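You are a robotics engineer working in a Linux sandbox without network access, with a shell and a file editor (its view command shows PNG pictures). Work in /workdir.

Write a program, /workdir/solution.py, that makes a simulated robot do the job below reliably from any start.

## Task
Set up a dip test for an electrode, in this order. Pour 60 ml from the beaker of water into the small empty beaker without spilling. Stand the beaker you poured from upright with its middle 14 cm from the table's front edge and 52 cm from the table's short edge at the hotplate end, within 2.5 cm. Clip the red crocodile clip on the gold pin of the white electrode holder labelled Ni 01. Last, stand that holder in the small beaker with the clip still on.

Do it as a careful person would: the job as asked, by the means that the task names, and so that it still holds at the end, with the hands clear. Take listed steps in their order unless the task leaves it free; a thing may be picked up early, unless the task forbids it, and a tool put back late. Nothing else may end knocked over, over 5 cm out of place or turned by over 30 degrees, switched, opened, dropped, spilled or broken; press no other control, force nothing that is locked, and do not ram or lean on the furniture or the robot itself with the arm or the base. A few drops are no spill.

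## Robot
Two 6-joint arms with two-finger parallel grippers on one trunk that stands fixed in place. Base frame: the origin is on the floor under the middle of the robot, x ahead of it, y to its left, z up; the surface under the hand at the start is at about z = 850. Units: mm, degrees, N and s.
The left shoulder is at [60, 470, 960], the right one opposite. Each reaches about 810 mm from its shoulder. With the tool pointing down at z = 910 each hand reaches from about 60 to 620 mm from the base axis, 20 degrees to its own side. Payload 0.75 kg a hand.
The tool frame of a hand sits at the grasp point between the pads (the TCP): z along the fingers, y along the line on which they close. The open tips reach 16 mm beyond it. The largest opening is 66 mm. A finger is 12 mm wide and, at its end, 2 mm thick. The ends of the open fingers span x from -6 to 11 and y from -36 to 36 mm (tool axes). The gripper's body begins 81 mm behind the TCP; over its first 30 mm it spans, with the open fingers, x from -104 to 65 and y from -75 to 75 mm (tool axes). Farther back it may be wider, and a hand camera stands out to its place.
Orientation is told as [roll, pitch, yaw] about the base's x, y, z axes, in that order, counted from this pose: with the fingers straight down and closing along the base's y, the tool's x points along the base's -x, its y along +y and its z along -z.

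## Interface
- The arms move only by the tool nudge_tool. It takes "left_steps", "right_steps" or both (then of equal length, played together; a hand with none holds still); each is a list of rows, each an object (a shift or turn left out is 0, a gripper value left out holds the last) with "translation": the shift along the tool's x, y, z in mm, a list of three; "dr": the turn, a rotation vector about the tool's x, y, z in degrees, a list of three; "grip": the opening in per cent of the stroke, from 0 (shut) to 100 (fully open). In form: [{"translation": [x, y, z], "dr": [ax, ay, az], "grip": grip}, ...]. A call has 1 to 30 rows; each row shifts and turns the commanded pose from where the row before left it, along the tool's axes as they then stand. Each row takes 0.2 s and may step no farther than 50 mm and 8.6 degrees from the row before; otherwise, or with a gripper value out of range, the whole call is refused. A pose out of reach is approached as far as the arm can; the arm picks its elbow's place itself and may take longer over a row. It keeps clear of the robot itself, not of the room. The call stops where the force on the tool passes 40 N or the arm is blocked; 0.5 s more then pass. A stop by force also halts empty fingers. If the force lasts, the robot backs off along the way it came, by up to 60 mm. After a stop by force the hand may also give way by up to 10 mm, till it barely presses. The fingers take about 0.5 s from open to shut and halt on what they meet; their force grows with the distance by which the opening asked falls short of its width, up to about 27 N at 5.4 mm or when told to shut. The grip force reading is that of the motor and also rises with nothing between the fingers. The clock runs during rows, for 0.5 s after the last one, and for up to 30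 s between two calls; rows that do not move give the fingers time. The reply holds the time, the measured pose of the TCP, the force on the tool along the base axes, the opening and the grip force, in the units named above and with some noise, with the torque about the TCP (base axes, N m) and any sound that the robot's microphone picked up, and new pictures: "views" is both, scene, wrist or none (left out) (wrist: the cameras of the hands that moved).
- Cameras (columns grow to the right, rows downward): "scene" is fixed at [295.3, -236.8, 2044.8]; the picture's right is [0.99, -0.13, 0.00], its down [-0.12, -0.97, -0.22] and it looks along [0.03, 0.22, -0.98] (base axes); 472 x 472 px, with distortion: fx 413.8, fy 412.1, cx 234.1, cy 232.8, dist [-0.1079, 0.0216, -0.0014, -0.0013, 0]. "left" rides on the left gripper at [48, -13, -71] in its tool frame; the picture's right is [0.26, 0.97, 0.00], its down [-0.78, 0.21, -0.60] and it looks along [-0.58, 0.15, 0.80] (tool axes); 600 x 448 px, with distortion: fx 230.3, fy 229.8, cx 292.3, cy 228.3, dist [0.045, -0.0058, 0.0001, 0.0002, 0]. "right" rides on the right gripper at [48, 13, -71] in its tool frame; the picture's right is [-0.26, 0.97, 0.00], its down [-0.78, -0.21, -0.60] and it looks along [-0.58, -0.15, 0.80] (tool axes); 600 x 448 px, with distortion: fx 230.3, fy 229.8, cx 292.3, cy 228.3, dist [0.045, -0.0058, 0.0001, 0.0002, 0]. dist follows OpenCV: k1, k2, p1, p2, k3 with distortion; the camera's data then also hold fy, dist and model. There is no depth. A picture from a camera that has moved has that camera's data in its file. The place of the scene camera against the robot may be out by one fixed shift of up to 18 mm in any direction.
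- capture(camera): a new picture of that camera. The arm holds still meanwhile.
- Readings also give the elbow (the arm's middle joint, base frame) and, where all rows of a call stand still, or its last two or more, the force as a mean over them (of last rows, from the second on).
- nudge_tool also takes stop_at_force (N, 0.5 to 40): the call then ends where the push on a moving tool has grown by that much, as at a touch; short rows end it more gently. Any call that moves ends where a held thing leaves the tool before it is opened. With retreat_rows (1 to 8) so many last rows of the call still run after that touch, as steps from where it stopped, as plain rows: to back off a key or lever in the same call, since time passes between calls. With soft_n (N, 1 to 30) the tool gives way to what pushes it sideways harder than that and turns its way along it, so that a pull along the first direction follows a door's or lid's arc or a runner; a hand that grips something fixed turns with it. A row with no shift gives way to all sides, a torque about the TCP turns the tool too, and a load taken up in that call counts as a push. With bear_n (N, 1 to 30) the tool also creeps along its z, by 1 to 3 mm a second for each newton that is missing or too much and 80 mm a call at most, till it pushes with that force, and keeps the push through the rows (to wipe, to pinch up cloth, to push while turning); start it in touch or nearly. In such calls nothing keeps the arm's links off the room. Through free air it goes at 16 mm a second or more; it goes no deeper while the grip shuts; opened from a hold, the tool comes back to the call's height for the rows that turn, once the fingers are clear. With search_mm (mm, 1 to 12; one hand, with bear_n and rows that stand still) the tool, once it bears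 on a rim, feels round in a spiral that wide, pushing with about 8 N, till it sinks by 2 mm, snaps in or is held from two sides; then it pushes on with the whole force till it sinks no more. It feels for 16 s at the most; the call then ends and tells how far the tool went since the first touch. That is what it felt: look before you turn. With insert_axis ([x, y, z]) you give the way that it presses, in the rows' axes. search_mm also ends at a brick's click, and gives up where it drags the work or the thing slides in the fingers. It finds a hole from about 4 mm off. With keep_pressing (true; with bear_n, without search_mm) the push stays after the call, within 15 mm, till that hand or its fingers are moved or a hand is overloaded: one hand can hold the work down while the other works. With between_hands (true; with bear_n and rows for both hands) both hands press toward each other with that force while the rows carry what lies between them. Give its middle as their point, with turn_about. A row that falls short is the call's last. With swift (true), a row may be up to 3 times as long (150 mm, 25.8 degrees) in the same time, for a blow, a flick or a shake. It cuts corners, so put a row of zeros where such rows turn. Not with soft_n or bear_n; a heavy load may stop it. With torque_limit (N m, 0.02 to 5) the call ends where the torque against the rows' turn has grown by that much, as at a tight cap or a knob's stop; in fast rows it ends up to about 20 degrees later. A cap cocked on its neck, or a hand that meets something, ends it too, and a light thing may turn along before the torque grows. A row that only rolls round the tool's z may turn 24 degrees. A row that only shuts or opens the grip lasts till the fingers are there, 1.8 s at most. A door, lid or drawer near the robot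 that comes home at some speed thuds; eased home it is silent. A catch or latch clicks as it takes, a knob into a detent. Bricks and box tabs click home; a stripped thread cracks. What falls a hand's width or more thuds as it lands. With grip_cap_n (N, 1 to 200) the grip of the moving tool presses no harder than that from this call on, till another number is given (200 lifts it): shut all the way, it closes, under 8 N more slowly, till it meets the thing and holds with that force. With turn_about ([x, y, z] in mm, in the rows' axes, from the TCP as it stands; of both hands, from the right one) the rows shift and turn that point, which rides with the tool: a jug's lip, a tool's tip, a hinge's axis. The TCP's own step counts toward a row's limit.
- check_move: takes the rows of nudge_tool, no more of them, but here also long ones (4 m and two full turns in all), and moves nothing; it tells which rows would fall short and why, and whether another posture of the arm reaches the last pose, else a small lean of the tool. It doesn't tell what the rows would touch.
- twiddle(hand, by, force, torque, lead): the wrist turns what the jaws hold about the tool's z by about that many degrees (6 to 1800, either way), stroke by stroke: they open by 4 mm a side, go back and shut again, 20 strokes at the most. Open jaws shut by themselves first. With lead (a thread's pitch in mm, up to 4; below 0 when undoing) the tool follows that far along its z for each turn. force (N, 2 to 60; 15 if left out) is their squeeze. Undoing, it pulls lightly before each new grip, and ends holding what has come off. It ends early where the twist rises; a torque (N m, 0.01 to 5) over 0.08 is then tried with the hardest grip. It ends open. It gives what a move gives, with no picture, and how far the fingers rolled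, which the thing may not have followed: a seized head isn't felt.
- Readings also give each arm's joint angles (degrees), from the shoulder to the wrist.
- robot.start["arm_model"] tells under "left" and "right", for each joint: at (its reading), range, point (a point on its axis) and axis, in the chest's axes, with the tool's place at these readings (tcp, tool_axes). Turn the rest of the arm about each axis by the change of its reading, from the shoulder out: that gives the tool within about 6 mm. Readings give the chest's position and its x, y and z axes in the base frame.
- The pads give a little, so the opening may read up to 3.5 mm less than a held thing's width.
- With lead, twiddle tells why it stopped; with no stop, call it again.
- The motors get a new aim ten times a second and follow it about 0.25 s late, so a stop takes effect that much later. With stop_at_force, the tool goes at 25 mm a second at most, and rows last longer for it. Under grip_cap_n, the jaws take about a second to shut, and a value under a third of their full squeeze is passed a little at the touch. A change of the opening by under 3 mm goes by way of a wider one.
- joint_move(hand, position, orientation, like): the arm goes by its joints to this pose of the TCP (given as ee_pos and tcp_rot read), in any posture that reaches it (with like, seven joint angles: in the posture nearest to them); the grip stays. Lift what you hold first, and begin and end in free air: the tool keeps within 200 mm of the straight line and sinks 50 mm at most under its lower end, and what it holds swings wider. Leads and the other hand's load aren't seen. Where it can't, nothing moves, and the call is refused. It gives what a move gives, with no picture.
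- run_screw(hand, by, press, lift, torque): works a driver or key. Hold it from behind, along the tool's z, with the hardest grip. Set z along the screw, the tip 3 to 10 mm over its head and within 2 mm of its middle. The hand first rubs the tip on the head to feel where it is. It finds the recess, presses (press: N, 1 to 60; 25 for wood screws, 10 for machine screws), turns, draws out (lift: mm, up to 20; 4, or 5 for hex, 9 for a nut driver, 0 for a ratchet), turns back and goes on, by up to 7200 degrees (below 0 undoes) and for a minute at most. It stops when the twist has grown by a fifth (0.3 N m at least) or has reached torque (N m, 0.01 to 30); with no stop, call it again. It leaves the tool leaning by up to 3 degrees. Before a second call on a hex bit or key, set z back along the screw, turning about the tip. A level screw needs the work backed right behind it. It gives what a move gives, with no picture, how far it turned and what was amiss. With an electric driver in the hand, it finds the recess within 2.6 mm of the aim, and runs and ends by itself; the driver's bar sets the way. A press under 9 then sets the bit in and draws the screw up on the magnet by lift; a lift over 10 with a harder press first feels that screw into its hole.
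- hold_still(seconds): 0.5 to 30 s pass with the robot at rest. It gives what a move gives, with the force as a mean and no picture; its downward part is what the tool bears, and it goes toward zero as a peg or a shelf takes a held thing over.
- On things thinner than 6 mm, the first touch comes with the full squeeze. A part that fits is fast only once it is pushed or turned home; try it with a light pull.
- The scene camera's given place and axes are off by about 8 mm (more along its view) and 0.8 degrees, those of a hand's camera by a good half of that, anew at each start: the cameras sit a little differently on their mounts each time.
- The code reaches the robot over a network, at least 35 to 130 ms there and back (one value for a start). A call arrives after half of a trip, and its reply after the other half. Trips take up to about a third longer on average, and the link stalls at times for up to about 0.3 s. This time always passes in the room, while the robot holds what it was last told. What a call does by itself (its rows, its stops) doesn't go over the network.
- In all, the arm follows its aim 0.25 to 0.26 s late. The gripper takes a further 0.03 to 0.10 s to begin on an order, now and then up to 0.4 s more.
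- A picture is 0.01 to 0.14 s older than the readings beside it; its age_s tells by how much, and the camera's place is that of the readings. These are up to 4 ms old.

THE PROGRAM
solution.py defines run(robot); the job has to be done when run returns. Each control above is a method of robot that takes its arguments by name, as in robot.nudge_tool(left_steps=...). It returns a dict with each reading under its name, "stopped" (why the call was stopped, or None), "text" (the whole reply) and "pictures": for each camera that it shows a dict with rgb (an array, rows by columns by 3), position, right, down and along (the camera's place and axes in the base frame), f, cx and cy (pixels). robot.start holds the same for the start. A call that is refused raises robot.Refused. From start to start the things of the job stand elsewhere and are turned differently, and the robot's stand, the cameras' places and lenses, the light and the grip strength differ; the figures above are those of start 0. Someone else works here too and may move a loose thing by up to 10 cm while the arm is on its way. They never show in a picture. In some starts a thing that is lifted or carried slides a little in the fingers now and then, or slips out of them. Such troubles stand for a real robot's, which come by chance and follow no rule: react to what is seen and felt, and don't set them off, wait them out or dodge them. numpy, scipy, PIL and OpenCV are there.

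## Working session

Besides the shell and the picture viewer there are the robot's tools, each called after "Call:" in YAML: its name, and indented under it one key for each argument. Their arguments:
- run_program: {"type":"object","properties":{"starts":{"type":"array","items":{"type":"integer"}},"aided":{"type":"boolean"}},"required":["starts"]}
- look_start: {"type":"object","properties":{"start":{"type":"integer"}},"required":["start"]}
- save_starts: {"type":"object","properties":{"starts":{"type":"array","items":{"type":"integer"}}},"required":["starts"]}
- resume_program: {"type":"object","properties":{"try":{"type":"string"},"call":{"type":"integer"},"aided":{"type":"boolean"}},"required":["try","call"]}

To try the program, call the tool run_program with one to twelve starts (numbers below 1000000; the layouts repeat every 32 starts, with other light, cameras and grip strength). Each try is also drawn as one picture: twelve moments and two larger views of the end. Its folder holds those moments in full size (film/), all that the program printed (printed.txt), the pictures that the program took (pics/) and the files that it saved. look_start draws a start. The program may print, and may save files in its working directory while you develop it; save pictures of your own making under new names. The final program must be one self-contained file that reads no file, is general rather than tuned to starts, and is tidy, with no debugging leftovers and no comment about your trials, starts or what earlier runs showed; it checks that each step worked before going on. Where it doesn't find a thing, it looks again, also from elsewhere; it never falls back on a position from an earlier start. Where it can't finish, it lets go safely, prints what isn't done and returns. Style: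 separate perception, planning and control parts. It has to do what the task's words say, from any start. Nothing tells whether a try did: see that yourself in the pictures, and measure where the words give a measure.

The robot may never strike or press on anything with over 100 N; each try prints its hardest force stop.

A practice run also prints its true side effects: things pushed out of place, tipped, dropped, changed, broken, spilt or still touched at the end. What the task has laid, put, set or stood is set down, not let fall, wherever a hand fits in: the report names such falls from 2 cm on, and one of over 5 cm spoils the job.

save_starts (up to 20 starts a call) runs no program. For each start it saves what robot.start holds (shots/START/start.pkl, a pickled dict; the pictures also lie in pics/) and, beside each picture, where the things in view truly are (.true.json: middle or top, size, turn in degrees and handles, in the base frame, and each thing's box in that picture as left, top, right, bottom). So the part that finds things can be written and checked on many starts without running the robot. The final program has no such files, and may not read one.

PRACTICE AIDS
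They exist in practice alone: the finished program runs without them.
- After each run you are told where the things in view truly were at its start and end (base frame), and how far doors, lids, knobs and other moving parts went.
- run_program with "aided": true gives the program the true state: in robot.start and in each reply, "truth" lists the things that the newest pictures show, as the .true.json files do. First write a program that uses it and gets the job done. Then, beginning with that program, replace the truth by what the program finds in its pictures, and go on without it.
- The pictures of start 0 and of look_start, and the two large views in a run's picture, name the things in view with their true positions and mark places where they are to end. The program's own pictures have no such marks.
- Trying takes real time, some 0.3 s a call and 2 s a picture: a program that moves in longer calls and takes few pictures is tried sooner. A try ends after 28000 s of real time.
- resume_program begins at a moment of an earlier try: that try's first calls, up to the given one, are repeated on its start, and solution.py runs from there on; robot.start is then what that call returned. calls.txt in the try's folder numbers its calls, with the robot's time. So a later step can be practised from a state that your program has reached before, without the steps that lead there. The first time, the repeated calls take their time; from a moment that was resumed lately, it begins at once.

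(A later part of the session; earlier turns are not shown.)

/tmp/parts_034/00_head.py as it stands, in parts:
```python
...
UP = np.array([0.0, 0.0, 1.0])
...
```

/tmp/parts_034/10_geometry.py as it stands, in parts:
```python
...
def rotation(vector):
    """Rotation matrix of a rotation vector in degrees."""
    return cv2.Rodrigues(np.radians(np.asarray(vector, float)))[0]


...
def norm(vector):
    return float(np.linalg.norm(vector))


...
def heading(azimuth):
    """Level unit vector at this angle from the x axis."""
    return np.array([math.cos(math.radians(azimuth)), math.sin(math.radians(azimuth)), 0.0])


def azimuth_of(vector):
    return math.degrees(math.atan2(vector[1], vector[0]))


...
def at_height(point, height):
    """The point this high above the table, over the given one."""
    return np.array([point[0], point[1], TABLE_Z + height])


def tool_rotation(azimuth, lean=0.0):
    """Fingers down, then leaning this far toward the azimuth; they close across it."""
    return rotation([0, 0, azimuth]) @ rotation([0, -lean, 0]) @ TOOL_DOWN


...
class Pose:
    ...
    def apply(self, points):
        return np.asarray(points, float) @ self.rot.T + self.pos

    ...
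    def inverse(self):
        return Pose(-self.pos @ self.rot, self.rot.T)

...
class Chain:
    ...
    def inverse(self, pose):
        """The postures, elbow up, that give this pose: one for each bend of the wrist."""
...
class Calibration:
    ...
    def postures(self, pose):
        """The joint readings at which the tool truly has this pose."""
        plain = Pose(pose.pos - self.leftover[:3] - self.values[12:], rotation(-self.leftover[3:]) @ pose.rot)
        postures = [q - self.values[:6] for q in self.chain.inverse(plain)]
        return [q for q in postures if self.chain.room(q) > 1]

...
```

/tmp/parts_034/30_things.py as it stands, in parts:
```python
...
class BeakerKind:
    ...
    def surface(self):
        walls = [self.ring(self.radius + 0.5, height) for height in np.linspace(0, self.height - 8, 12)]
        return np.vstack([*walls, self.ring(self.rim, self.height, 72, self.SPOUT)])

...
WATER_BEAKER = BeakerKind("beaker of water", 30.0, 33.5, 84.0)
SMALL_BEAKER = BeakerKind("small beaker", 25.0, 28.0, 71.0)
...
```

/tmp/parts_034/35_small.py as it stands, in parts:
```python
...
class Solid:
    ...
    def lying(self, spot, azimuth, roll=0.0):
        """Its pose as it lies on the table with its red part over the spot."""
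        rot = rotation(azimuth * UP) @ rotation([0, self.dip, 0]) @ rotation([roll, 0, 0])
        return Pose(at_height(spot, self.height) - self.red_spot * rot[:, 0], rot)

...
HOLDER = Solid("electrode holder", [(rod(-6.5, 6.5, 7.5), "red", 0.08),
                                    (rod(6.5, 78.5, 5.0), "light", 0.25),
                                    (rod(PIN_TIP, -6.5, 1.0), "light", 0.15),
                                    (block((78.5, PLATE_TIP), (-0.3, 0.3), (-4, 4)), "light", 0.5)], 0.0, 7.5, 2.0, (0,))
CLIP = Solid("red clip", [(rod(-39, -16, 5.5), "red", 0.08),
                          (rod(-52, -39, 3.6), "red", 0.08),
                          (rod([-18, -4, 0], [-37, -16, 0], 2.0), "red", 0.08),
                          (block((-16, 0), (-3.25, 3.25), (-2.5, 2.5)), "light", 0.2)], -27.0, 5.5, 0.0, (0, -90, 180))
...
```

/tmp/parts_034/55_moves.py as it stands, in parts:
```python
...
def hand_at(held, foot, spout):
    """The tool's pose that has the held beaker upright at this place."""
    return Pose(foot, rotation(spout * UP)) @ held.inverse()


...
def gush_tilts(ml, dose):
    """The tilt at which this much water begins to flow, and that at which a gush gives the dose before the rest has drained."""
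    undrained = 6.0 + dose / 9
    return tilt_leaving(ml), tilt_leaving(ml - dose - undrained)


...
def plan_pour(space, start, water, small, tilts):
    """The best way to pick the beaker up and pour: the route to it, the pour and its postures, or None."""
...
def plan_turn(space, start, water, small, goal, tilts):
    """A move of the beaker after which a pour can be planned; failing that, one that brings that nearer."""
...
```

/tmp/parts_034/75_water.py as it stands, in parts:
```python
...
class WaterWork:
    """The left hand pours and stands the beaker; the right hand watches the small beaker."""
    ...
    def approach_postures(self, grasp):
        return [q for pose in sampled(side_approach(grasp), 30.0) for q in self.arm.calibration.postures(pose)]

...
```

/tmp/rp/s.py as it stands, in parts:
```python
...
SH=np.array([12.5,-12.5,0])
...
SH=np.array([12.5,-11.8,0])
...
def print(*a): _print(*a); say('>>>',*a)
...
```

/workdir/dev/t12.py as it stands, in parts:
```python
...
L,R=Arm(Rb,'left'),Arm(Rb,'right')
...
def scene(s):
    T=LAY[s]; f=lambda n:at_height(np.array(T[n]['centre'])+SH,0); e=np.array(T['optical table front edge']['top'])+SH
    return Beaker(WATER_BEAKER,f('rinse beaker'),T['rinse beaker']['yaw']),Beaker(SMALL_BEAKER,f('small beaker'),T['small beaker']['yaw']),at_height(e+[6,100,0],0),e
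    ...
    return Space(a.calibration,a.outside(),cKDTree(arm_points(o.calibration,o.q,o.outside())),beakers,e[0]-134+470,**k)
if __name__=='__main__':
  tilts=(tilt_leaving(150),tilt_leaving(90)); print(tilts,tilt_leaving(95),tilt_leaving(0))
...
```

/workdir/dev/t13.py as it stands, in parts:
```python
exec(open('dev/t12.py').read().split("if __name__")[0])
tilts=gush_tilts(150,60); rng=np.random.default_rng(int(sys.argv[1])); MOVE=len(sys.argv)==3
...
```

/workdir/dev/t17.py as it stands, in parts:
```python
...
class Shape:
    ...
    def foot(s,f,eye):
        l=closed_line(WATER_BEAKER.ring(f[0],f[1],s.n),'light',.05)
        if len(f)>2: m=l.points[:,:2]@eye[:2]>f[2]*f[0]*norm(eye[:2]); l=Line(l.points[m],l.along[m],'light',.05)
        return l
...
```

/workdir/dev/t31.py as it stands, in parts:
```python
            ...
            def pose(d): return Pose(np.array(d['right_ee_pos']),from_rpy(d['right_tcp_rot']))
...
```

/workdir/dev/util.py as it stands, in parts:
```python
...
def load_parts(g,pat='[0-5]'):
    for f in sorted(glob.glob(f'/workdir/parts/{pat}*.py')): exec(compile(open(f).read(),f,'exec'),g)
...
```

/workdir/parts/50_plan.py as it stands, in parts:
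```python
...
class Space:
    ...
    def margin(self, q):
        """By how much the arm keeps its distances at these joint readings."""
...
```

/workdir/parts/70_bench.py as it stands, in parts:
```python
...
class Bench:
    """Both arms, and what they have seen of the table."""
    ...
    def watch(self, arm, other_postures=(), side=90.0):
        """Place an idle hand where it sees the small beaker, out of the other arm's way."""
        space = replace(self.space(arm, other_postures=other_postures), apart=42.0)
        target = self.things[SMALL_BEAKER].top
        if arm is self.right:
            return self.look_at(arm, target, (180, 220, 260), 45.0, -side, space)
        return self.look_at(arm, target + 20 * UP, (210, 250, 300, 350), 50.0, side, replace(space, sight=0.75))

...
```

```bash
cd /workdir && cat > dev/t33.py <<'EOF'
exec(open('dev/t12.py').read().split("if __name__")[0])
load_parts(globals(),'7')
tilts=gush_tilts(150,60)
def mkbench(water,small,e):
    b=Bench.__new__(Bench); b.left,b.right=L,R; b.front=e[0]-134; b.side=None; b.things={WATER_BEAKER:water,SMALL_BEAKER:small}; b.floor=Bench.OVER_BEAKERS
    return b
LQ,RQ=L.q.copy(),R.q.copy()
def fake(arm):
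    def swing(route,**k): arm.q=route[-1]
    arm.swing=swing; arm.look=lambda: None
fake(L); fake(R)
def describe(arm,target):
    cam=(arm.pose@arm.calibration.mount()).pos; d=cam-target
    return 'dist %.0f slant %.0f az %.0f'%(norm(d),math.degrees(math.acos(d[2]/norm(d))),azimuth_of(d))
def case(water,small,goal,e,verbose=False):
    L.q,R.q=LQ.copy(),RQ.copy(); b=mkbench(water,small,e); txt=''
    w=WaterWork(b)
    for k in range(3):
        P=plan_pour(w.space(),L.q,water,small,tilts)
        if P: break
        T=plan_turn(w.space(),L.q,water,small,goal,tilts)
        if T is None: return 'NOTURN'
        route,held,place,spout=T; L.q=route[-1]
        try: b.watch(R,w.approach_postures(water.pose@held.inverse())+w.approach_postures(hand_at(held,place,spout))); txt+=' turnwatch '+describe(R,small.top)
        except Hidden: txt+=' NO TURNWATCH'
        L.q,R.q=LQ.copy(),RQ.copy()
        water=b.things[WATER_BEAKER]=replace(water,spout=T[3],foot=T[2])
    if P is None: return txt+' NO POUR'
    route,pour,way=P; L.q=route[-1]
    posts=w.approach_postures(water.pose@pour.held.inverse())+way
    txt+=' dir %d aside %d'%(pour.direction,-azimuth_of(pour.held.inverse().rot[:,2]))
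    try: b.watch(R,posts); txt+=' watch '+describe(R,small.top)
    except Hidden: txt+=' NO WATCH'
    if verbose: return txt,b,posts,pour
    return txt
if __name__=='__main__':
    water,small,goal,e=scene(208%32); print(water.foot,small.foot,e)
    small=replace(small,foot=at_height((521+SH[0],81+SH[1]),0))
    txt,b,posts,pour=case(water,small,goal,e,True); print(txt)
    space=replace(b.space(R,other_postures=posts),apart=42.0)
    mount=R.calibration.mount(); sight=rotation([0,-17,0])@UP; target=small.top
    for distance in (180,220,260,300,350):
        n=m=h=0; rows=[]
        for azimuth in range(-180,180,15):
            for lean in range(-80,61,10):
                rot=tool_rotation(azimuth,lean); camera=target-distance*rot@sight
                for q in R.calibration.postures(Pose(camera-rot@(mount.pos*[1,0,1]),rot)):
                    n+=1
                    if space.margin(q)>=0:
                        m+=1; s=rot@sight
                        shares=np.linspace(0.1,space.sight,12); dd=(space.other_arm.query(camera+shares[:,None]*(target-camera))[0]-10-30*shares)
                        rows.append((dd.min().round(),shares[dd.argmin()].round(2),round(math.degrees(math.acos(-s[2]))),round(azimuth_of(-s))))
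        print(distance,n,m,sorted(rows)[-6:])
EOF
python dev/t33.py
```

```text
[508.5 201.2 850. ] [489.5  -1.8 850. ] [437.5  68.2 850. ]
 dir 60 aside 44 watch dist 260 slant 77 az -78
180 102 0 []
220 108 0 []
260 114 2 [(np.float64(1.0), np.float64(0.95), 77, -75), (np.float64(1.0), np.float64(0.95), 77, -75)]
300 114 6 [(np.float64(-19.0), np.float64(0.72), 77, -90), (np.float64(-19.0), np.float64(0.72), 77, -90), (np.float64(-2.0), np.float64(0.72), 53, -75), (np.float64(-2.0), np.float64(0.72), 53, -75), (np.float64(1.0), np.float64(0.95), 77, -75), (np.float64(1.0), np.float64(0.95), 77, -75)]
350 108 28 [(np.float64(-19.0), np.float64(0.64), 33, -90), (np.float64(-19.0), np.float64(0.64), 33, -90), (np.float64(-18.0), np.float64(0.72), 77, -90), (np.float64(-18.0), np.float64(0.72), 77, -90), (np.float64(0.0), np.float64(0.8), 77, -75), (np.float64(0.0), np.float64(0.8), 77, -75)]
```

```bash
cd /workdir && cat > dev/t34.py <<'EOF'
exec(open('dev/t33.py').read().split("if __name__")[0].replace('''.split("''','''.split("''',1) if False else open('dev/t33.py').read().rsplit("if __name__",1)[0])
rng=np.random.default_rng(int(sys.argv[1]))
def moved(s):
    water,small,goal,e=scene(s)
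    holder=HOLDER.lying(e+[66-32.5,-170,0],0); clip=CLIP.lying(e+[146-5.5,-251-1,0],90)
    while True:
        s2=replace(small,foot=small.foot+rng.uniform(50,100)*heading(rng.uniform(0,360))); w2=water
        if rng.random()<.3: s2,w2=small,replace(water,foot=water.foot+rng.uniform(50,100)*heading(rng.uniform(0,360)))
        if norm(s2.foot-w2.foot)>85 and s2.distance(holder.apply(HOLDER.surface()))>15 and s2.distance(clip.apply(CLIP.surface()))>15 and min(s2.foot[0],w2.foot[0])>e[0]-134+50 and norm(s2.foot-goal)>70: return w2,s2,goal,e,holder,clip
if __name__=='__main__':
  for s in list(range(int(sys.argv[1])%2,32,2))*int(sys.argv[2]):
    water,small,goal,e,holder,clip=moved(s); t0=time.time()
    print(s,water.foot[:2].round(),small.foot[:2].round(),case(water,small,goal,e),'%.1fs'%(time.time()-t0),flush=True)
EOF
(timeout 560 python dev/t34.py 0 3 > /tmp/w0.txt 2>&1 &) ; timeout 560 python dev/t34.py 1 3 > /tmp/w1.txt 2>&1; sleep 5; cat /tmp/w0.txt /tmp/w1.txt | cut -c1-170
```

```text
0 [486.  98.] [434.  30.]  dir -120 aside -44 watch dist 220 slant 47 az -94 0.5s
2 [506. 231.] [329.  -7.]  dir -45 aside -29 watch dist 220 slant 43 az -40 1.7s
4 [532. 241.] [386.  19.]  dir -135 aside -29 watch dist 220 slant 43 az -85 0.9s
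6 [631. 122.] [534. -95.]  dir -135 aside -59 watch dist 220 slant 47 az -109 0.4s
8 [464. 145.] [373.  21.]  dir -165 aside -44 watch dist 220 slant 47 az -94 0.4s
10 [564. 152.] [380.  54.]  turnwatch dist 180 slant 47 az -95 dir -15 aside 15 watch dist 220 slant 43 az -70 7.5s
12 [573. 164.] [464. -18.]  turnwatch dist 180 slant 47 az -95 dir -30 aside 44 watch dist 220 slant 47 az -94 5.3s
14 [468. 243.] [434. 114.]  turnwatch dist 220 slant 43 az -85 dir -45 aside -29 watch dist 260 slant 67 az -108 6.4s
16 [531. 268.] [490.  -2.]  dir 0 aside 29 watch dist 220 slant 43 az -85 0.8s
18 [544. 234.] [402.  62.]  dir 15 aside 0 watch dist 260 slant 57 az -78 1.3s
20 [625. 176.] [528. -38.]  dir -135 aside -59 watch dist 220 slant 43 az -85 0.3s
22 [568. 131.] [557. -12.]  dir -120 aside -44 watch dist 220 slant 43 az -85 0.8s
24 [502. 190.] [343.  20.]  turnwatch dist 180 slant 47 az -95 dir -75 aside 29 watch dist 220 slant 43 az -85 3.2s
26 [446. 183.] [328.  49.]  dir -150 aside -29 watch dist 220 slant 43 az -85 0.7s
28 [518. 259.] [548. 134.]  dir -135 aside -44 watch dist 220 slant 43 az -100 0.6s
30 [525. 207.] [370.  13.]  dir -105 aside -29 watch dist 220 slant 43 az -85 1.0s
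0 [466. 145.] [476. -55.]  dir -120 aside -44 watch dist 220 slant 47 az -94 0.6s
2 [506. 231.] [423.  -6.]  dir -45 aside -29 watch dist 260 slant 43 az -56 1.5s
4 [494. 164.] [324.   4.]  dir -135 aside -29 watch dist 220 slant 43 az -85 0.8s
6 [560. 109.] [627. -70.]  turnwatch dist 220 slant 43 az -100 turnwatch dist 220 slant 43 az -100 turnwatch dist 220 slant 43 az -100 NO POUR 37.1s
8 [464. 145.] [513. -18.]  dir -135 aside -44 watch dist 220 slant 43 az -85 0.3s
1 [526. 208.] [474.  84.]  dir -90 aside -29 watch dist 220 slant 43 az -85 1.1s
3 [456. 240.] [389. -49.]  dir 30 aside 29 watch dist 220 slant 43 az -70 1.3s
5 [514. 143.] [522. -39.]  dir 15 aside 44 watch dist 220 slant 43 az -85 1.3s
7 [512.  82.] [401.  27.]  dir -90 aside -15 watch dist 220 slant 43 az -85 1.1s
9 [495. 246.] [450.  72.]  dir 30 aside 29 watch dist 220 slant 43 az -70 1.3s
11 [595.  74.] [426.   2.]  turnwatch dist 180 slant 47 az -95 dir -120 aside -44 watch dist 220 slant 47 az -94 9.0s
13 [476. 179.] [456.  22.]  dir -15 aside 59 watch dist 220 slant 47 az -94 0.6s
15 [466. 208.] [305. -40.]  dir 15 aside 44 watch dist 220 slant 43 az -85 0.8s
17 [516. 132.] [404. -55.]  turnwatch dist 180 slant 47 az -95 dir -120 aside -44 watch dist 220 slant 47 az -94 3.3s
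19 [506. 136.] [400. -35.]  dir -45 aside -14 watch dist 260 slant 43 az -71 1.3s
21 [490. 213.] [330.  19.]  dir -135 aside -29 watch dist 220 slant 43 az -85 1.1s
23 [440.  56.] [361. -89.]  dir -150 aside -59 watch dist 220 slant 47 az -94 0.3s
25 [504. 202.] [518.  95.]  dir -135 aside -44 watch dist 220 slant 43 az -85 0.4s
27 [460. 188.] [473.  52.]  dir 60 aside 44 watch dist 260 slant 77 az -78 1.2s
29 [506. 165.] [528.  -9.]  dir -75 aside -45 watch dist 260 slant 43 az -86 1.2s
31 [414. 224.] [462.  15.]  dir 30 aside 29 watch dist 220 slant 43 az -70 1.2s
1 [621.  73.] [474.  84.]  dir -90 aside -29 watch dist 220 slant 43 az -85 0.7s
3 [530. 199.] [356.  14.]  dir 15 aside 29 watch dist 220 slant 43 az -70 1.7s
5 [599. 178.] [446. -53.]  dir 15 aside 29 watch dist 220 slant 43 az -85 1.2s
7 [581.  85.] [438. -41.]  dir -90 aside -14 watch dist 220 slant 43 az -85 0.8s
9 [415. 235.] [450.  72.]  dir 30 aside 29 watch dist 220 slant 43 az -70 1.3s
11 [522.  83.] [377. -69.]  turnwatch dist 180 slant 47 az -95 dir -120 aside -44 watch dist 220 slant 47 az -94 2.5s
13 [481. 279.] [422. -32.]  dir 45 aside 44 watch dist 220 slant 43 az -55 0.8s
15 [438. 125.] [372.  18.]  turnwatch dist 180 slant 47 az -95 dir -150 aside -29 watch dist 220 slant 43 az -85 5.2s
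17 [516. 132.] [415.  -6.]  turnwatch dist 180 slant 47 az -95 dir -120 aside -44 watch dist 220 slant 47 az -94 4.4s
19 [493. 195.] [434.   6.]  dir 30 aside 14 watch dist 260 slant 43 az -71 1.3s
21 [490. 213.] [380.  85.]  dir -135 aside -29 watch dist 220 slant 43 az -85 0.9s
23 [440.  56.] [ 352. -134.]  dir -150 aside -59 watch dist 220 slant 47 az -94 0.3s
25 [504. 202.] [413. -39.]  dir -150 aside -44 watch dist 220 slant 47 az -94 0.4s
27 [477. 261.] [422.  23.]  dir 45 aside 29 watch dist 220 slant 43 az -55 1.0s
29 [506. 165.] [405.  54.]  dir -60 aside -44 watch dist 260 slant 57 az -78 1.3s
31 [414. 224.] [455.  -0.]  dir 30 aside 29 watch dist 220 slant 43 az -70 1.1s
1 [596. 198.] [474.  84.]  dir -90 aside -29 watch dist 220 slant 43 az -85 0.9s
3 [456. 240.] [363.  83.]  dir 30 aside 29 watch dist 220 slant 43 az -70 1.0s
5 [514. 143.] [514. -64.]  dir 15 aside 44 watch dist 220 slant 43 az -85 1.1s
7 [512.  82.] [354. -52.]  dir -90 aside -15 watch dist 220 slant 43 az -85 1.0s
9 [474. 179.] [407.  19.]  dir 30 aside 29 watch dist 220 slant 43 az -70 1.1s
11 [595.  70.] [426.   2.]  turnwatch dist 180 slant 47 az -95 dir -120 aside -44 watch dist 220 slant 47 az -94 7.2s
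13 [542. 179.] [422. -32.]  dir 15 aside 44 watch dist 220 slant 43 az -85 0.6s
15 [466. 208.] [409. -33.]  dir 30 aside 44 NO WATCH 1.0s
17 [516. 132.] [542. -31.]  dir 45 aside 59 NO WATCH 0.8s
19 [449. 113.] [434.   6.]  dir 30 aside 29 watch dist 220 slant 43 az -70 1.0s
21 [490. 213.] [423. -43.]  dir -135 aside -29 watch dist 220 slant 43 az -85 0.8s
23 [440.  56.] [ 326. -129.]  dir -165 aside -59 watch dist 220 slant 47 az -94 0.2s
25 [557. 190.] [486.  11.]  dir -135 aside -59 watch dist 220 slant 47 az -94 0.2s
27 [460. 188.] [433. -53.]  dir 30 aside 29 watch dist 220 slant 43 az -70 0.7s
29 [553. 225.] [462.  56.]  dir -60 aside 29 watch dist 220 slant 43 az -85 1.1s
31 [438. 271.] [398.  12.]  dir 30 aside 29 watch dist 220 slant 43 az -70 1.0s
```

```bash
cd /workdir && cat /tmp/w0.txt | tail -28 | cut -c1-170; cat dev/ed.py; grep -n "force" dev/log.py dev/dev_common.py; awk 'length>130 {print FILENAME": "FNR": "length}' parts/*.py
```

```text
8 [464. 145.] [513. -18.]  dir -135 aside -44 watch dist 220 slant 43 az -85 0.3s
10 [494. 111.] [382.   3.]  turnwatch dist 180 slant 47 az -95 dir 0 aside 29 watch dist 220 slant 43 az -85 4.9s
12 [486. 130.] [553.  21.]  dir 45 aside 44 watch dist 260 slant 77 az -93 0.6s
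14 [516. 203.] [394.  60.]  turnwatch dist 180 slant 47 az -95 dir -45 aside -29 watch dist 260 slant 43 az -56 4.5s
16 [434. 175.] [490.  -2.]  dir 0 aside 29 watch dist 220 slant 43 az -85 0.5s
18 [547.  90.] [402.  62.]  dir -15 aside 59 watch dist 220 slant 47 az -94 0.5s
20 [552. 212.] [607. -58.]  dir -120 aside -59 watch dist 260 slant 43 az -86 0.4s
22 [568. 131.] [423. -35.]  dir -135 aside -29 watch dist 220 slant 43 az -85 0.7s
24 [502. 190.] [347. 101.]  turnwatch dist 180 slant 47 az -95 dir -120 aside -29 watch dist 220 slant 43 az -85 2.8s
26 [446. 183.] [358.  72.]  dir -150 aside -29 watch dist 220 slant 43 az -85 0.5s
28 [518. 259.] [567.  76.]  dir -120 aside -44 watch dist 220 slant 43 az -100 0.5s
30 [512. 189.] [370.  13.]  dir -105 aside -29 watch dist 220 slant 43 az -85 0.8s
0 [404. 175.] [434.  30.]  dir -105 aside -29 watch dist 220 slant 43 az -85 0.5s
2 [506. 231.] [477.  41.]  dir -45 aside -29 watch dist 260 slant 67 az -108 1.3s
4 [494. 164.] [377.  84.]  dir -135 aside -29 watch dist 220 slant 43 az -85 0.7s
6 [560. 109.] [ 440. -101.]  dir -135 aside -44 watch dist 220 slant 47 az -94 0.4s
8 [499.  58.] [434. -33.]  dir -150 aside -59 watch dist 220 slant 47 az -94 0.2s
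10 [494. 111.] [460.  33.]  turnwatch dist 180 slant 47 az -95 dir 0 aside 29 watch dist 220 slant 43 az -85 4.6s
12 [458.  80.] [464. -18.]  turnwatch dist 220 slant 47 az -94 dir -30 aside 44 watch dist 220 slant 47 az -94 3.9s
14 [468. 243.] [437. 135.]  turnwatch dist 220 slant 43 az -85 dir 30 aside 0 watch dist 260 slant 67 az -78 6.4s
16 [508. 201.] [401. -38.]  dir 0 aside 29 watch dist 220 slant 43 az -85 0.6s
18 [518. 154.] [344.  52.]  dir 0 aside 29 watch dist 220 slant 43 az -85 0.8s
20 [552. 212.] [583. -44.]  dir -120 aside -59 watch dist 220 slant 43 az -85 0.4s
22 [568. 131.] [495. -42.]  dir -135 aside -44 watch dist 220 slant 47 az -94 0.6s
24 [531. 269.] [394.  69.]  turnwatch dist 180 slant 47 az -95 dir -75 aside 29 watch dist 220 slant 43 az -85 2.3s
26 [520. 228.] [334. 119.]  dir -150 aside -29 watch dist 220 slant 43 az -85 0.5s
28 [518. 259.] [524.  20.]  dir -135 aside -44 watch dist 220 slant 43 az -85 0.6s
30 [370. 148.] [370.  13.]  dir -105 aside -29 watch dist 220 slant 43 az -85 1.2s
def sub(f,a,b,n=1):
    s=open('/workdir/parts/'+f).read(); assert s.count(a)>=1,(f,a); assert n==0 or s.count(a)==n,(f,a,s.count(a)); open('/workdir/parts/'+f,'w').write(s.replace(a,b))
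def between(f,a,b,new):
    s=open('/workdir/parts/'+f).read(); i=s.index(a); j=len(s) if b is None else s.index(b,i+1); open('/workdir/parts/'+f,'w').write(s[:i]+new+s[j:])
dev/log.py:53:wrap_method(Arm,'touch_down',lambda arm,r,d:say('  touched down: asked %.1f, foot at %.1f'%(d,(arm.pose@arm.held).pos[2]-TABLE_Z),arm.force))
parts/50_plan.py: 86: 133
parts/55_moves.py: 64: 135
parts/55_moves.py: 114: 131
parts/55_moves.py: 204: 136
parts/55_moves.py: 291: 144
parts/70_bench.py: 61: 131
parts/75_water.py: 72: 131
```

```bash
cd /workdir && cat dev/log.py dev/dev_common.py; cat dev/util.py
```

```text
# ---------------- dev logging
import sys as _sys
_run=run
NAMES={'beaker of water':'rinse beaker','small beaker':'small beaker','electrode holder':'electrode holder','red clip':'red crocodile clip'}
SH=np.array([12.5,-11.8,0])
RB=None
def caller(n=2):
    out=[]; f=_sys._getframe(n)
    while f and len(out)<3:
        if not f.f_code.co_name.startswith(('<','_')): out.append(f.f_code.co_name)
        f=f.f_back
    return '/'.join(out[::-1])
def mid(kind,pose):
    return pose.apply([0,0,kind.height/2] if isinstance(kind,BeakerKind) else [32.5,0,0] if kind is HOLDER else [-26,-5.5,0])
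def vs(kind,pose):
    t=RB.truth.get(NAMES[kind.name])
    if not t: return 'at %s'%pose.pos
    ax=pose.rot[:,2] if isinstance(kind,BeakerKind) else pose.rot[:,0]
    return 'err %s tilt %.1f/%s az %.0f/%s'%(mid(kind,pose)-RB.at(NAMES[kind.name]),math.degrees(math.acos(abs(ax[2]))),t['tilt'],azimuth_of(pose.rot[:,0]),t['yaw'])
LOG=open('log.txt','w')
def say(*a): _print('[%d]'%RB.n,*a,file=LOG,flush=True)
import builtins; _print=builtins.print
def print(*a): _print(*a); say('>>>',*a)
def wrap_method(cls,name,after):
    f=getattr(cls,name)
    def _g(self,*a,**k):
        r=f(self,*a,**k); after(self,r,*a,**k); return r
    setattr(cls,name,_g)
def wrap_function(name,after):
    f=globals()[name]
    def _g(*a,**k):
        import time; t=time.process_time(); r=f(*a,**k); after(r,time.process_time()-t,*a,**k); return r
    globals()[name]=_g
def _kept(arm,v):
    v.tool=arm.pose; v.anchored=len(v.holes)>0
    keep(v,arm.side[0]+':'+caller(3),truth={k:dict(t) for k,t in RB.truth.items()},n=RB.n,held=None if arm.held is None else (arm.held.pos.copy(),arm.held.rot.copy()),opening=arm.opening,holes=len(v.holes),left=arm.calibration.leftover.copy())
wrap_method(Arm,'look',_kept)
wrap_method(Arm,'calibrate',lambda arm,views,s:([_kept(arm,v) for v in views],say(arm.side,'calibrated',arm.calibration.values,arm.calibration.base_shift,[len(v.holes) for v in views])))
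def _surveyed(b,r):
    global SH
    SH=SH+whole_steps(b.left.calibration.base_shift-SH) if not RB.truth else SH+whole_steps(b.things[WATER_BEAKER].foot-RB.at('rinse beaker'))
    say('edges',b.front,b.side,'SH',SH,b.right.calibration.base_shift)
    for k,t in b.things.items(): say('   ',k.name,'%.2f'%t.score,vs(k,t.pose))
wrap_method(Bench,'survey',_surveyed)
wrap_method(Bench,'locate',lambda b,t,arm,k:say('located',arm.side,k.name,'%.2f'%t.score,vs(k,t.pose),'ml %.1f'%t.ml if isinstance(t,Beaker) else ''))
def _refit(t,r,views,reach):
    c=caller(3)
    if len(views)==1 and 'candidates' not in c: say('  refit',c,'v%d'%(len(VIEWS)-1),'holes',len(views[0].holes),'%.2f'%r.score,'by',(r.pose.pos-t.pose.pos)[:2],vs(r.kind,r.pose))
wrap_method(Beaker,'refitted',_refit); wrap_method(Lying,'refitted',_refit)
wrap_method(Arm,'grasp',lambda arm,r,k,p,w:say('grasped',k.name,arm.opening,arm.held.pos))
wrap_function('hold_seen',lambda r,t,views,k,tool,held,turn,reach:say('  hold',caller(3),'v%d'%(len(VIEWS)-1),'holes',[len(v.holes) for v in views],'%.2f'%r[1],vs(k,tool@held),'' if r[0] is held else 'SLID by %s %s: %s'%(r[0].pos-held.pos,rotation_vector(r[0].rot@held.rot.T),vs(k,tool@r[0]))))
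wrap_method(ElectrodeWork,'aim_clip',lambda w,r,*a:say('  aim clip',a,'v%d'%(len(VIEWS)-1),vs(CLIP,w.arm.pose@w.arm.held),'holder',vs(HOLDER,r)))
wrap_method(Arm,'touch_down',lambda arm,r,d:say('  touched down: asked %.1f, foot at %.1f'%(d,(arm.pose@arm.held).pos[2]-TABLE_Z),arm.force))
wrap_function('clip_on_pin',lambda r,t,views,h:say('  clip on pin %.1fs'%t,'%.2f'%r[1],r[0].pos))
wrap_function('holder_in_beaker',lambda r,t,views,s:say('  in beaker %.1fs'%t,'%.2f'%r[1],vs(HOLDER,r[0])))
wrap_function('water_in',lambda r,t,views,b:say('  water',b.kind.name,'v%d'%(len(VIEWS)-1),'%.1f'%r,'tilt',RB.truth.get('rinse beaker',{}).get('tilt')))
wrap_function('with_spout',lambda r,t,views,b:say('  spout %.0f lead %.3f'%(r[0].spout,r[1])))
for _n in ('plan_pour','plan_pour_from_hand','plan_turn','plan_room','plan_clipping','plan_holder','plan_dip'):
    wrap_function(_n,lambda r,t,*a,_n=_n,**k:caller(3).count('plan')==0 and 'suits' not in caller(3) and say(_n,'%.1fs'%t,'NONE' if r is None else [('dir',x.direction,'hold',x.held.inverse().pos[2].round(),round(azimuth_of(x.held.inverse().rot[:,2]))) if isinstance(x,Pour) else x for x in r if isinstance(x,(Pour,int,float))]))
def run(robot):
    global RB
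    RB=Spy(robot)
    try: _run(RB)
    finally: dumpviews(); print('calls',RB.n,'views',len(VIEWS))
import pickle
np.set_printoptions(precision=1,suppress=True,linewidth=170)
SH=np.array([12.5,-12.5,0])
def pack(d):
    d=dict(d); d['pictures']={k:dict(p,rgb=cv2.imencode('.png',p['rgb'])[1]) for k,p in (d.get('pictures') or {}).items()}; return d
def unpack(d):
    d=dict(d); d['pictures']={k:dict(p,rgb=cv2.imdecode(p['rgb'],1)) for k,p in d['pictures'].items()}; return d
REC=[]
REPLAY=None
class Spy:
    """dev: remembers the newest truth, records and replays"""
    def __init__(s,robot):
        s.r=robot; s.Refused=robot.Refused; s.truth={}; s.n=0; s.old=[]
        if REPLAY: s.old=pickle.load(open(f'/workdir/runs/{REPLAY[0]}/rec.pkl','rb'))[:REPLAY[1]+1]
        s.start=unpack(s.old[0][1]) if s.old else robot.start
        REC.append(('start',pack(s.start))); s.note(s.start)
    def note(s,d):
        for t in d.get('truth') or []:
            if t['name']=='electrode holder' and t['centre'][0]>700: continue
            s.truth[t['name']]=t
    def __getattr__(s,k):
        def f(**kw):
            s.n+=1
            if s.n<len(s.old):
                assert s.old[s.n][0]==k,(s.n,k,s.old[s.n][0]); d=unpack(s.old[s.n][1])
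                if s.n==len(s.old)-1: print('------ live from here')
            else: d=getattr(s.r,k)(**kw)
            REC.append((k,pack(d))); s.note(d)
            if d.get('stopped') or 'heard' in d.get('text',''): print('  !!',s.n,d.get('stopped'),d.get('heard'),[l for l in d['text'].split('\n') if 'heard' in l])
            return d
        return f
    def at(s,name): return np.array(s.truth[name]['centre'])+SH
VIEWS=[]
def keep(v,tag,**k):
    ok,b=cv2.imencode('.png',v.rgb)
    VIEWS.append(dict(tag=tag,png=b,pos=v.pose.pos,rot=v.pose.rot,focal=v.focal,centre=v.centre,dist=v.dist,free=np.packbits(v.free),tool=(v.tool.pos,v.tool.rot) if hasattr(v,'tool') else None,anchored=getattr(v,'anchored',None),**k)); return v
def dumpviews(): pickle.dump(VIEWS,open('views.pkl','wb')); pickle.dump(REC,open('rec.pkl','wb'))
import json,cv2,numpy as np,sys
np.set_printoptions(precision=2,suppress=True,linewidth=170)
def loadpic(f):
    p=json.load(open(f.replace('.png','.json'))); p['rgb']=cv2.imread(f)[:,:,::-1].copy(); return p
import glob,pickle,time
def load_parts(g,pat='[0-5]'):
    for f in sorted(glob.glob(f'/workdir/parts/{pat}*.py')): exec(compile(open(f).read(),f,'exec'),g)
def load_views(run,g):
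    out=[]
    for d in pickle.load(open(f'/workdir/runs/{run}/views.pkl','rb')):
        rgb=cv2.imdecode(d['png'],1)
        v=g['View'](dict(rgb=rgb,position=d['pos'],right=d['rot'][:,0],down=d['rot'][:,1],along=d['rot'][:,2],f=d['focal'][0],fy=d['focal'][1],cx=d['centre'][0],cy=d['centre'][1],dist=d['dist']))
        v.free=np.unpackbits(d['free'])[:v.grey.size].reshape(v.grey.shape).copy(); v.tag=d['tag']; v.d=d; v.anchored=d['anchored']
        v.tool=g['Pose'](*d['tool']) if d['tool'] else None
        out.append(v)
    return out
def top(v,c,half,step,h,tick=5):
    ticks=np.arange(-half,half+step/2,step); x,y=np.meshgrid(c[0]+ticks,c[1]+ticks,indexing='ij')
    P=np.stack([x,y,np.full_like(x,850+h)],-1); im=v.sample(v.rgb[:,:,::-1].copy(),P).copy()
    for ax in (0,1):
      for t in np.arange(np.ceil((c[ax]-half)/tick)*tick,c[ax]+half,tick):
        i=int(round((t-c[ax]+half)/step))
        cv2.line(im,*(((0,i),(6,i)) if ax==0 else ((i,0),(i,6))),(0,255,255),1)
        if t%(2*tick)==0: cv2.putText(im,'%d'%t,(8,i+4) if ax==0 else (i-14,18),0,.38,(0,255,255),1)
    return im
def overlay(v,shape,pose,half=40,scale=4,centre=None,im=None,gain=1):
    c=v.project(pose.pos if centre is None else centre)
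    M=np.array([[scale,0,scale*(half-c[0])],[0,scale,scale*(half-c[1])]],float)
    im=cv2.warpAffine(np.clip(v.rgb[:,:,::-1]*float(gain),0,255).astype(np.uint8),M,(int(2*half*scale),)*2,flags=cv2.INTER_CUBIC)
    for sh,po in (zip(shape,pose if isinstance(pose,list) else [pose]) if isinstance(shape,list) else [(shape,pose)]):
      for l in sh.lines(po.local(v.pose.pos)):
        for p in v.project(po.apply(l.points)): cv2.circle(im,tuple(np.round(M@[*p,1]).astype(int)),1,(0,255,0),-1)
    return im

def run_shift(V,g):
    t=V[0].d['truth']['rinse beaker']; k=g['WATER_BEAKER']
    S=[np.array([x,y,0]) for x in (12.5,-12.5) for y in (-11.8,13.2)]
    return max(S,key=lambda s:g['score_at'](V[:6],k,g['Beaker'](k,g['at_height'](np.array(t['centre'])+s,0)).pose))
def mkview(d,g):
    rgb=cv2.imdecode(d['png'],1)
    v=g['View'](dict(rgb=rgb,position=d['pos'],right=d['rot'][:,0],down=d['rot'][:,1],along=d['rot'][:,2],f=d['focal'][0],fy=d['focal'][1],cx=d['centre'][0],cy=d['centre'][1],dist=d['dist']))
    v.free=np.unpackbits(d['free'])[:v.grey.size].reshape(v.grey.shape).copy(); v.tag=d['tag']; v.d=d; v.anchored=d['anchored']
    v.tool=g['Pose'](*d['tool']) if d['tool'] else None
    return v
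def draw(v,shape,pose,col=(0,255,0),im=None):
    im=v.rgb[:,:,::-1].copy() if im is None else im
    for l in shape.lines(pose.local(v.pose.pos)):
        for p in v.project(pose.apply(l.points)): cv2.circle(im,tuple(np.round(p).astype(int)),1,col,-1)
    return im
```

```bash
cd /workdir && cat > dev/t35.py <<'EOF'
import sys; sys.path.insert(0,'dev')
from util import *; import math,os,re
for r in sorted(glob.glob('runs/0[23]*/views.pkl')):
    V=pickle.load(open(r,'rb')); log=open(os.path.dirname(r)+'/log.txt').read()
    for i,d in enumerate(V):
        if 'level_near' in d['tag'] and 'small beaker' in d['truth']:
            t=np.array(d['truth']['small beaker']['centre'])+[12.5,-11.8,35]; v=d['pos']-t; s=math.degrees(math.acos(v[2]/np.linalg.norm(v)))
            if s>52: print(r.split('/')[1],i,'dist %.0f slant %.0f'%(np.linalg.norm(v),s),d['holes'],re.findall(r'water small beaker v\d+ (\S+)',log))
            break
EOF
python dev/t35.py
```

```text
031_start162 30 dist 208 slant 78 60 ['0.0', '32.6', '69.1', '67.0']
```

```bash
cd /workdir && grep -v "refit\|spout" runs/031_start162/log.txt | cut -c1-200 | head -50
```

```text
[13] left calibrated [-0.5 -0.2  0.3  1.7  1.   0.1  1.8  5.9  4.7 -0.2 -0.3  0.  -7.2 -9.5  0.2] [-11.8  -9.4   0. ] [218, 113, 172, 168, 230, 237]
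[22] right calibrated [  1.4   0.1  -0.1  -4.9  -1.3  -2.6  -4.4   2.4  -4.   -0.2   0.1   0.  -17.4  -5.6  -0.9] [-10.2  -6.3   0. ] [220, 184, 158, 201, 207]
[23] edges 228.0 686.0 SH [-12.5 -11.8   0. ] [-10.2  -6.3   0. ]
[23]     beaker of water 0.36 err [0.5 0.3 0. ] tilt 0.0/0 az 0/-51.0
[23]     small beaker 0.29 err [ 0.1  0.  -0.5] tilt 0.0/0 az 0/-81.0
[23]     electrode holder 0.40 err [-0.3 -0.3  0.4] tilt 88.0/88 az -0/-90.0
[23]     red clip 0.28 err [-0.2 -0.1  0.5] tilt 90.0/90 az 89/0.0
[30]   water small beaker v13 0.0 tilt 0
[30] located left small beaker 0.34 err [ 0.   0.4 -0.5] tilt 0.0/0 az -82/-81.0 ml 0.0
[36]   water beaker of water v16 149.5 tilt 0
[36] located left beaker of water 0.35 err [ 0.  -0.2  0. ] tilt 0.0/0 az -52/-51.0 ml 149.5
[36] plan_pour 1.6s [('dir', -45, 'hold', np.float64(38.0), 45)]
[52] grasped beaker of water 59.7 [32.3  0.5 18.7]
[57]   hold pour/carry_to_pour/check_hold v22 holes [39, 65] 0.31 err [-0.7 -1.1 -0.8] tilt 0.1/0 az -52/-51.0 
[58] plan_pour_from_hand 0.1s [('dir', -45, 'hold', np.float64(38.0), 45)]
[62]   hold tip/follow_hold/check_hold v26 holes [36, 62] 0.30 err [-0.9 -1.  -0.1] tilt 0.5/1 az -45/-44.0 
[66]   hold tip/follow_hold/check_hold v28 holes [41, 61] 0.26 err [ 2.7 -1.3  1.9] tilt 27.5/25 az -44/-50.0 
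[71]   water small beaker v31 32.6 tilt 25
[71] >>> gush all 149.5 aim 35 top 54.1 ready 27.7/25 -> 32.6
[73]   hold tip/follow_hold/check_hold v33 holes [43, 59] 0.29 err [ 2.8 -1.5  1.5] tilt 26.7/25 az -45/-50.0 SLID by [ 0.7 -0.2  1.2] [-0. -3.  0.]: err [ 1.  -1.3  0.7] tilt 24.8/25 az -45/-50.0
[79]   water small beaker v36 69.1 tilt 26
[79] >>> gush all 149.5 aim 60 top 60.6 ready 27.7/28 -> 69.1
[82]   water small beaker v38 67.0 tilt 0
[82] >>> final ml 67.0 fall 8.3
[85] >>> calls 85 views 40
```

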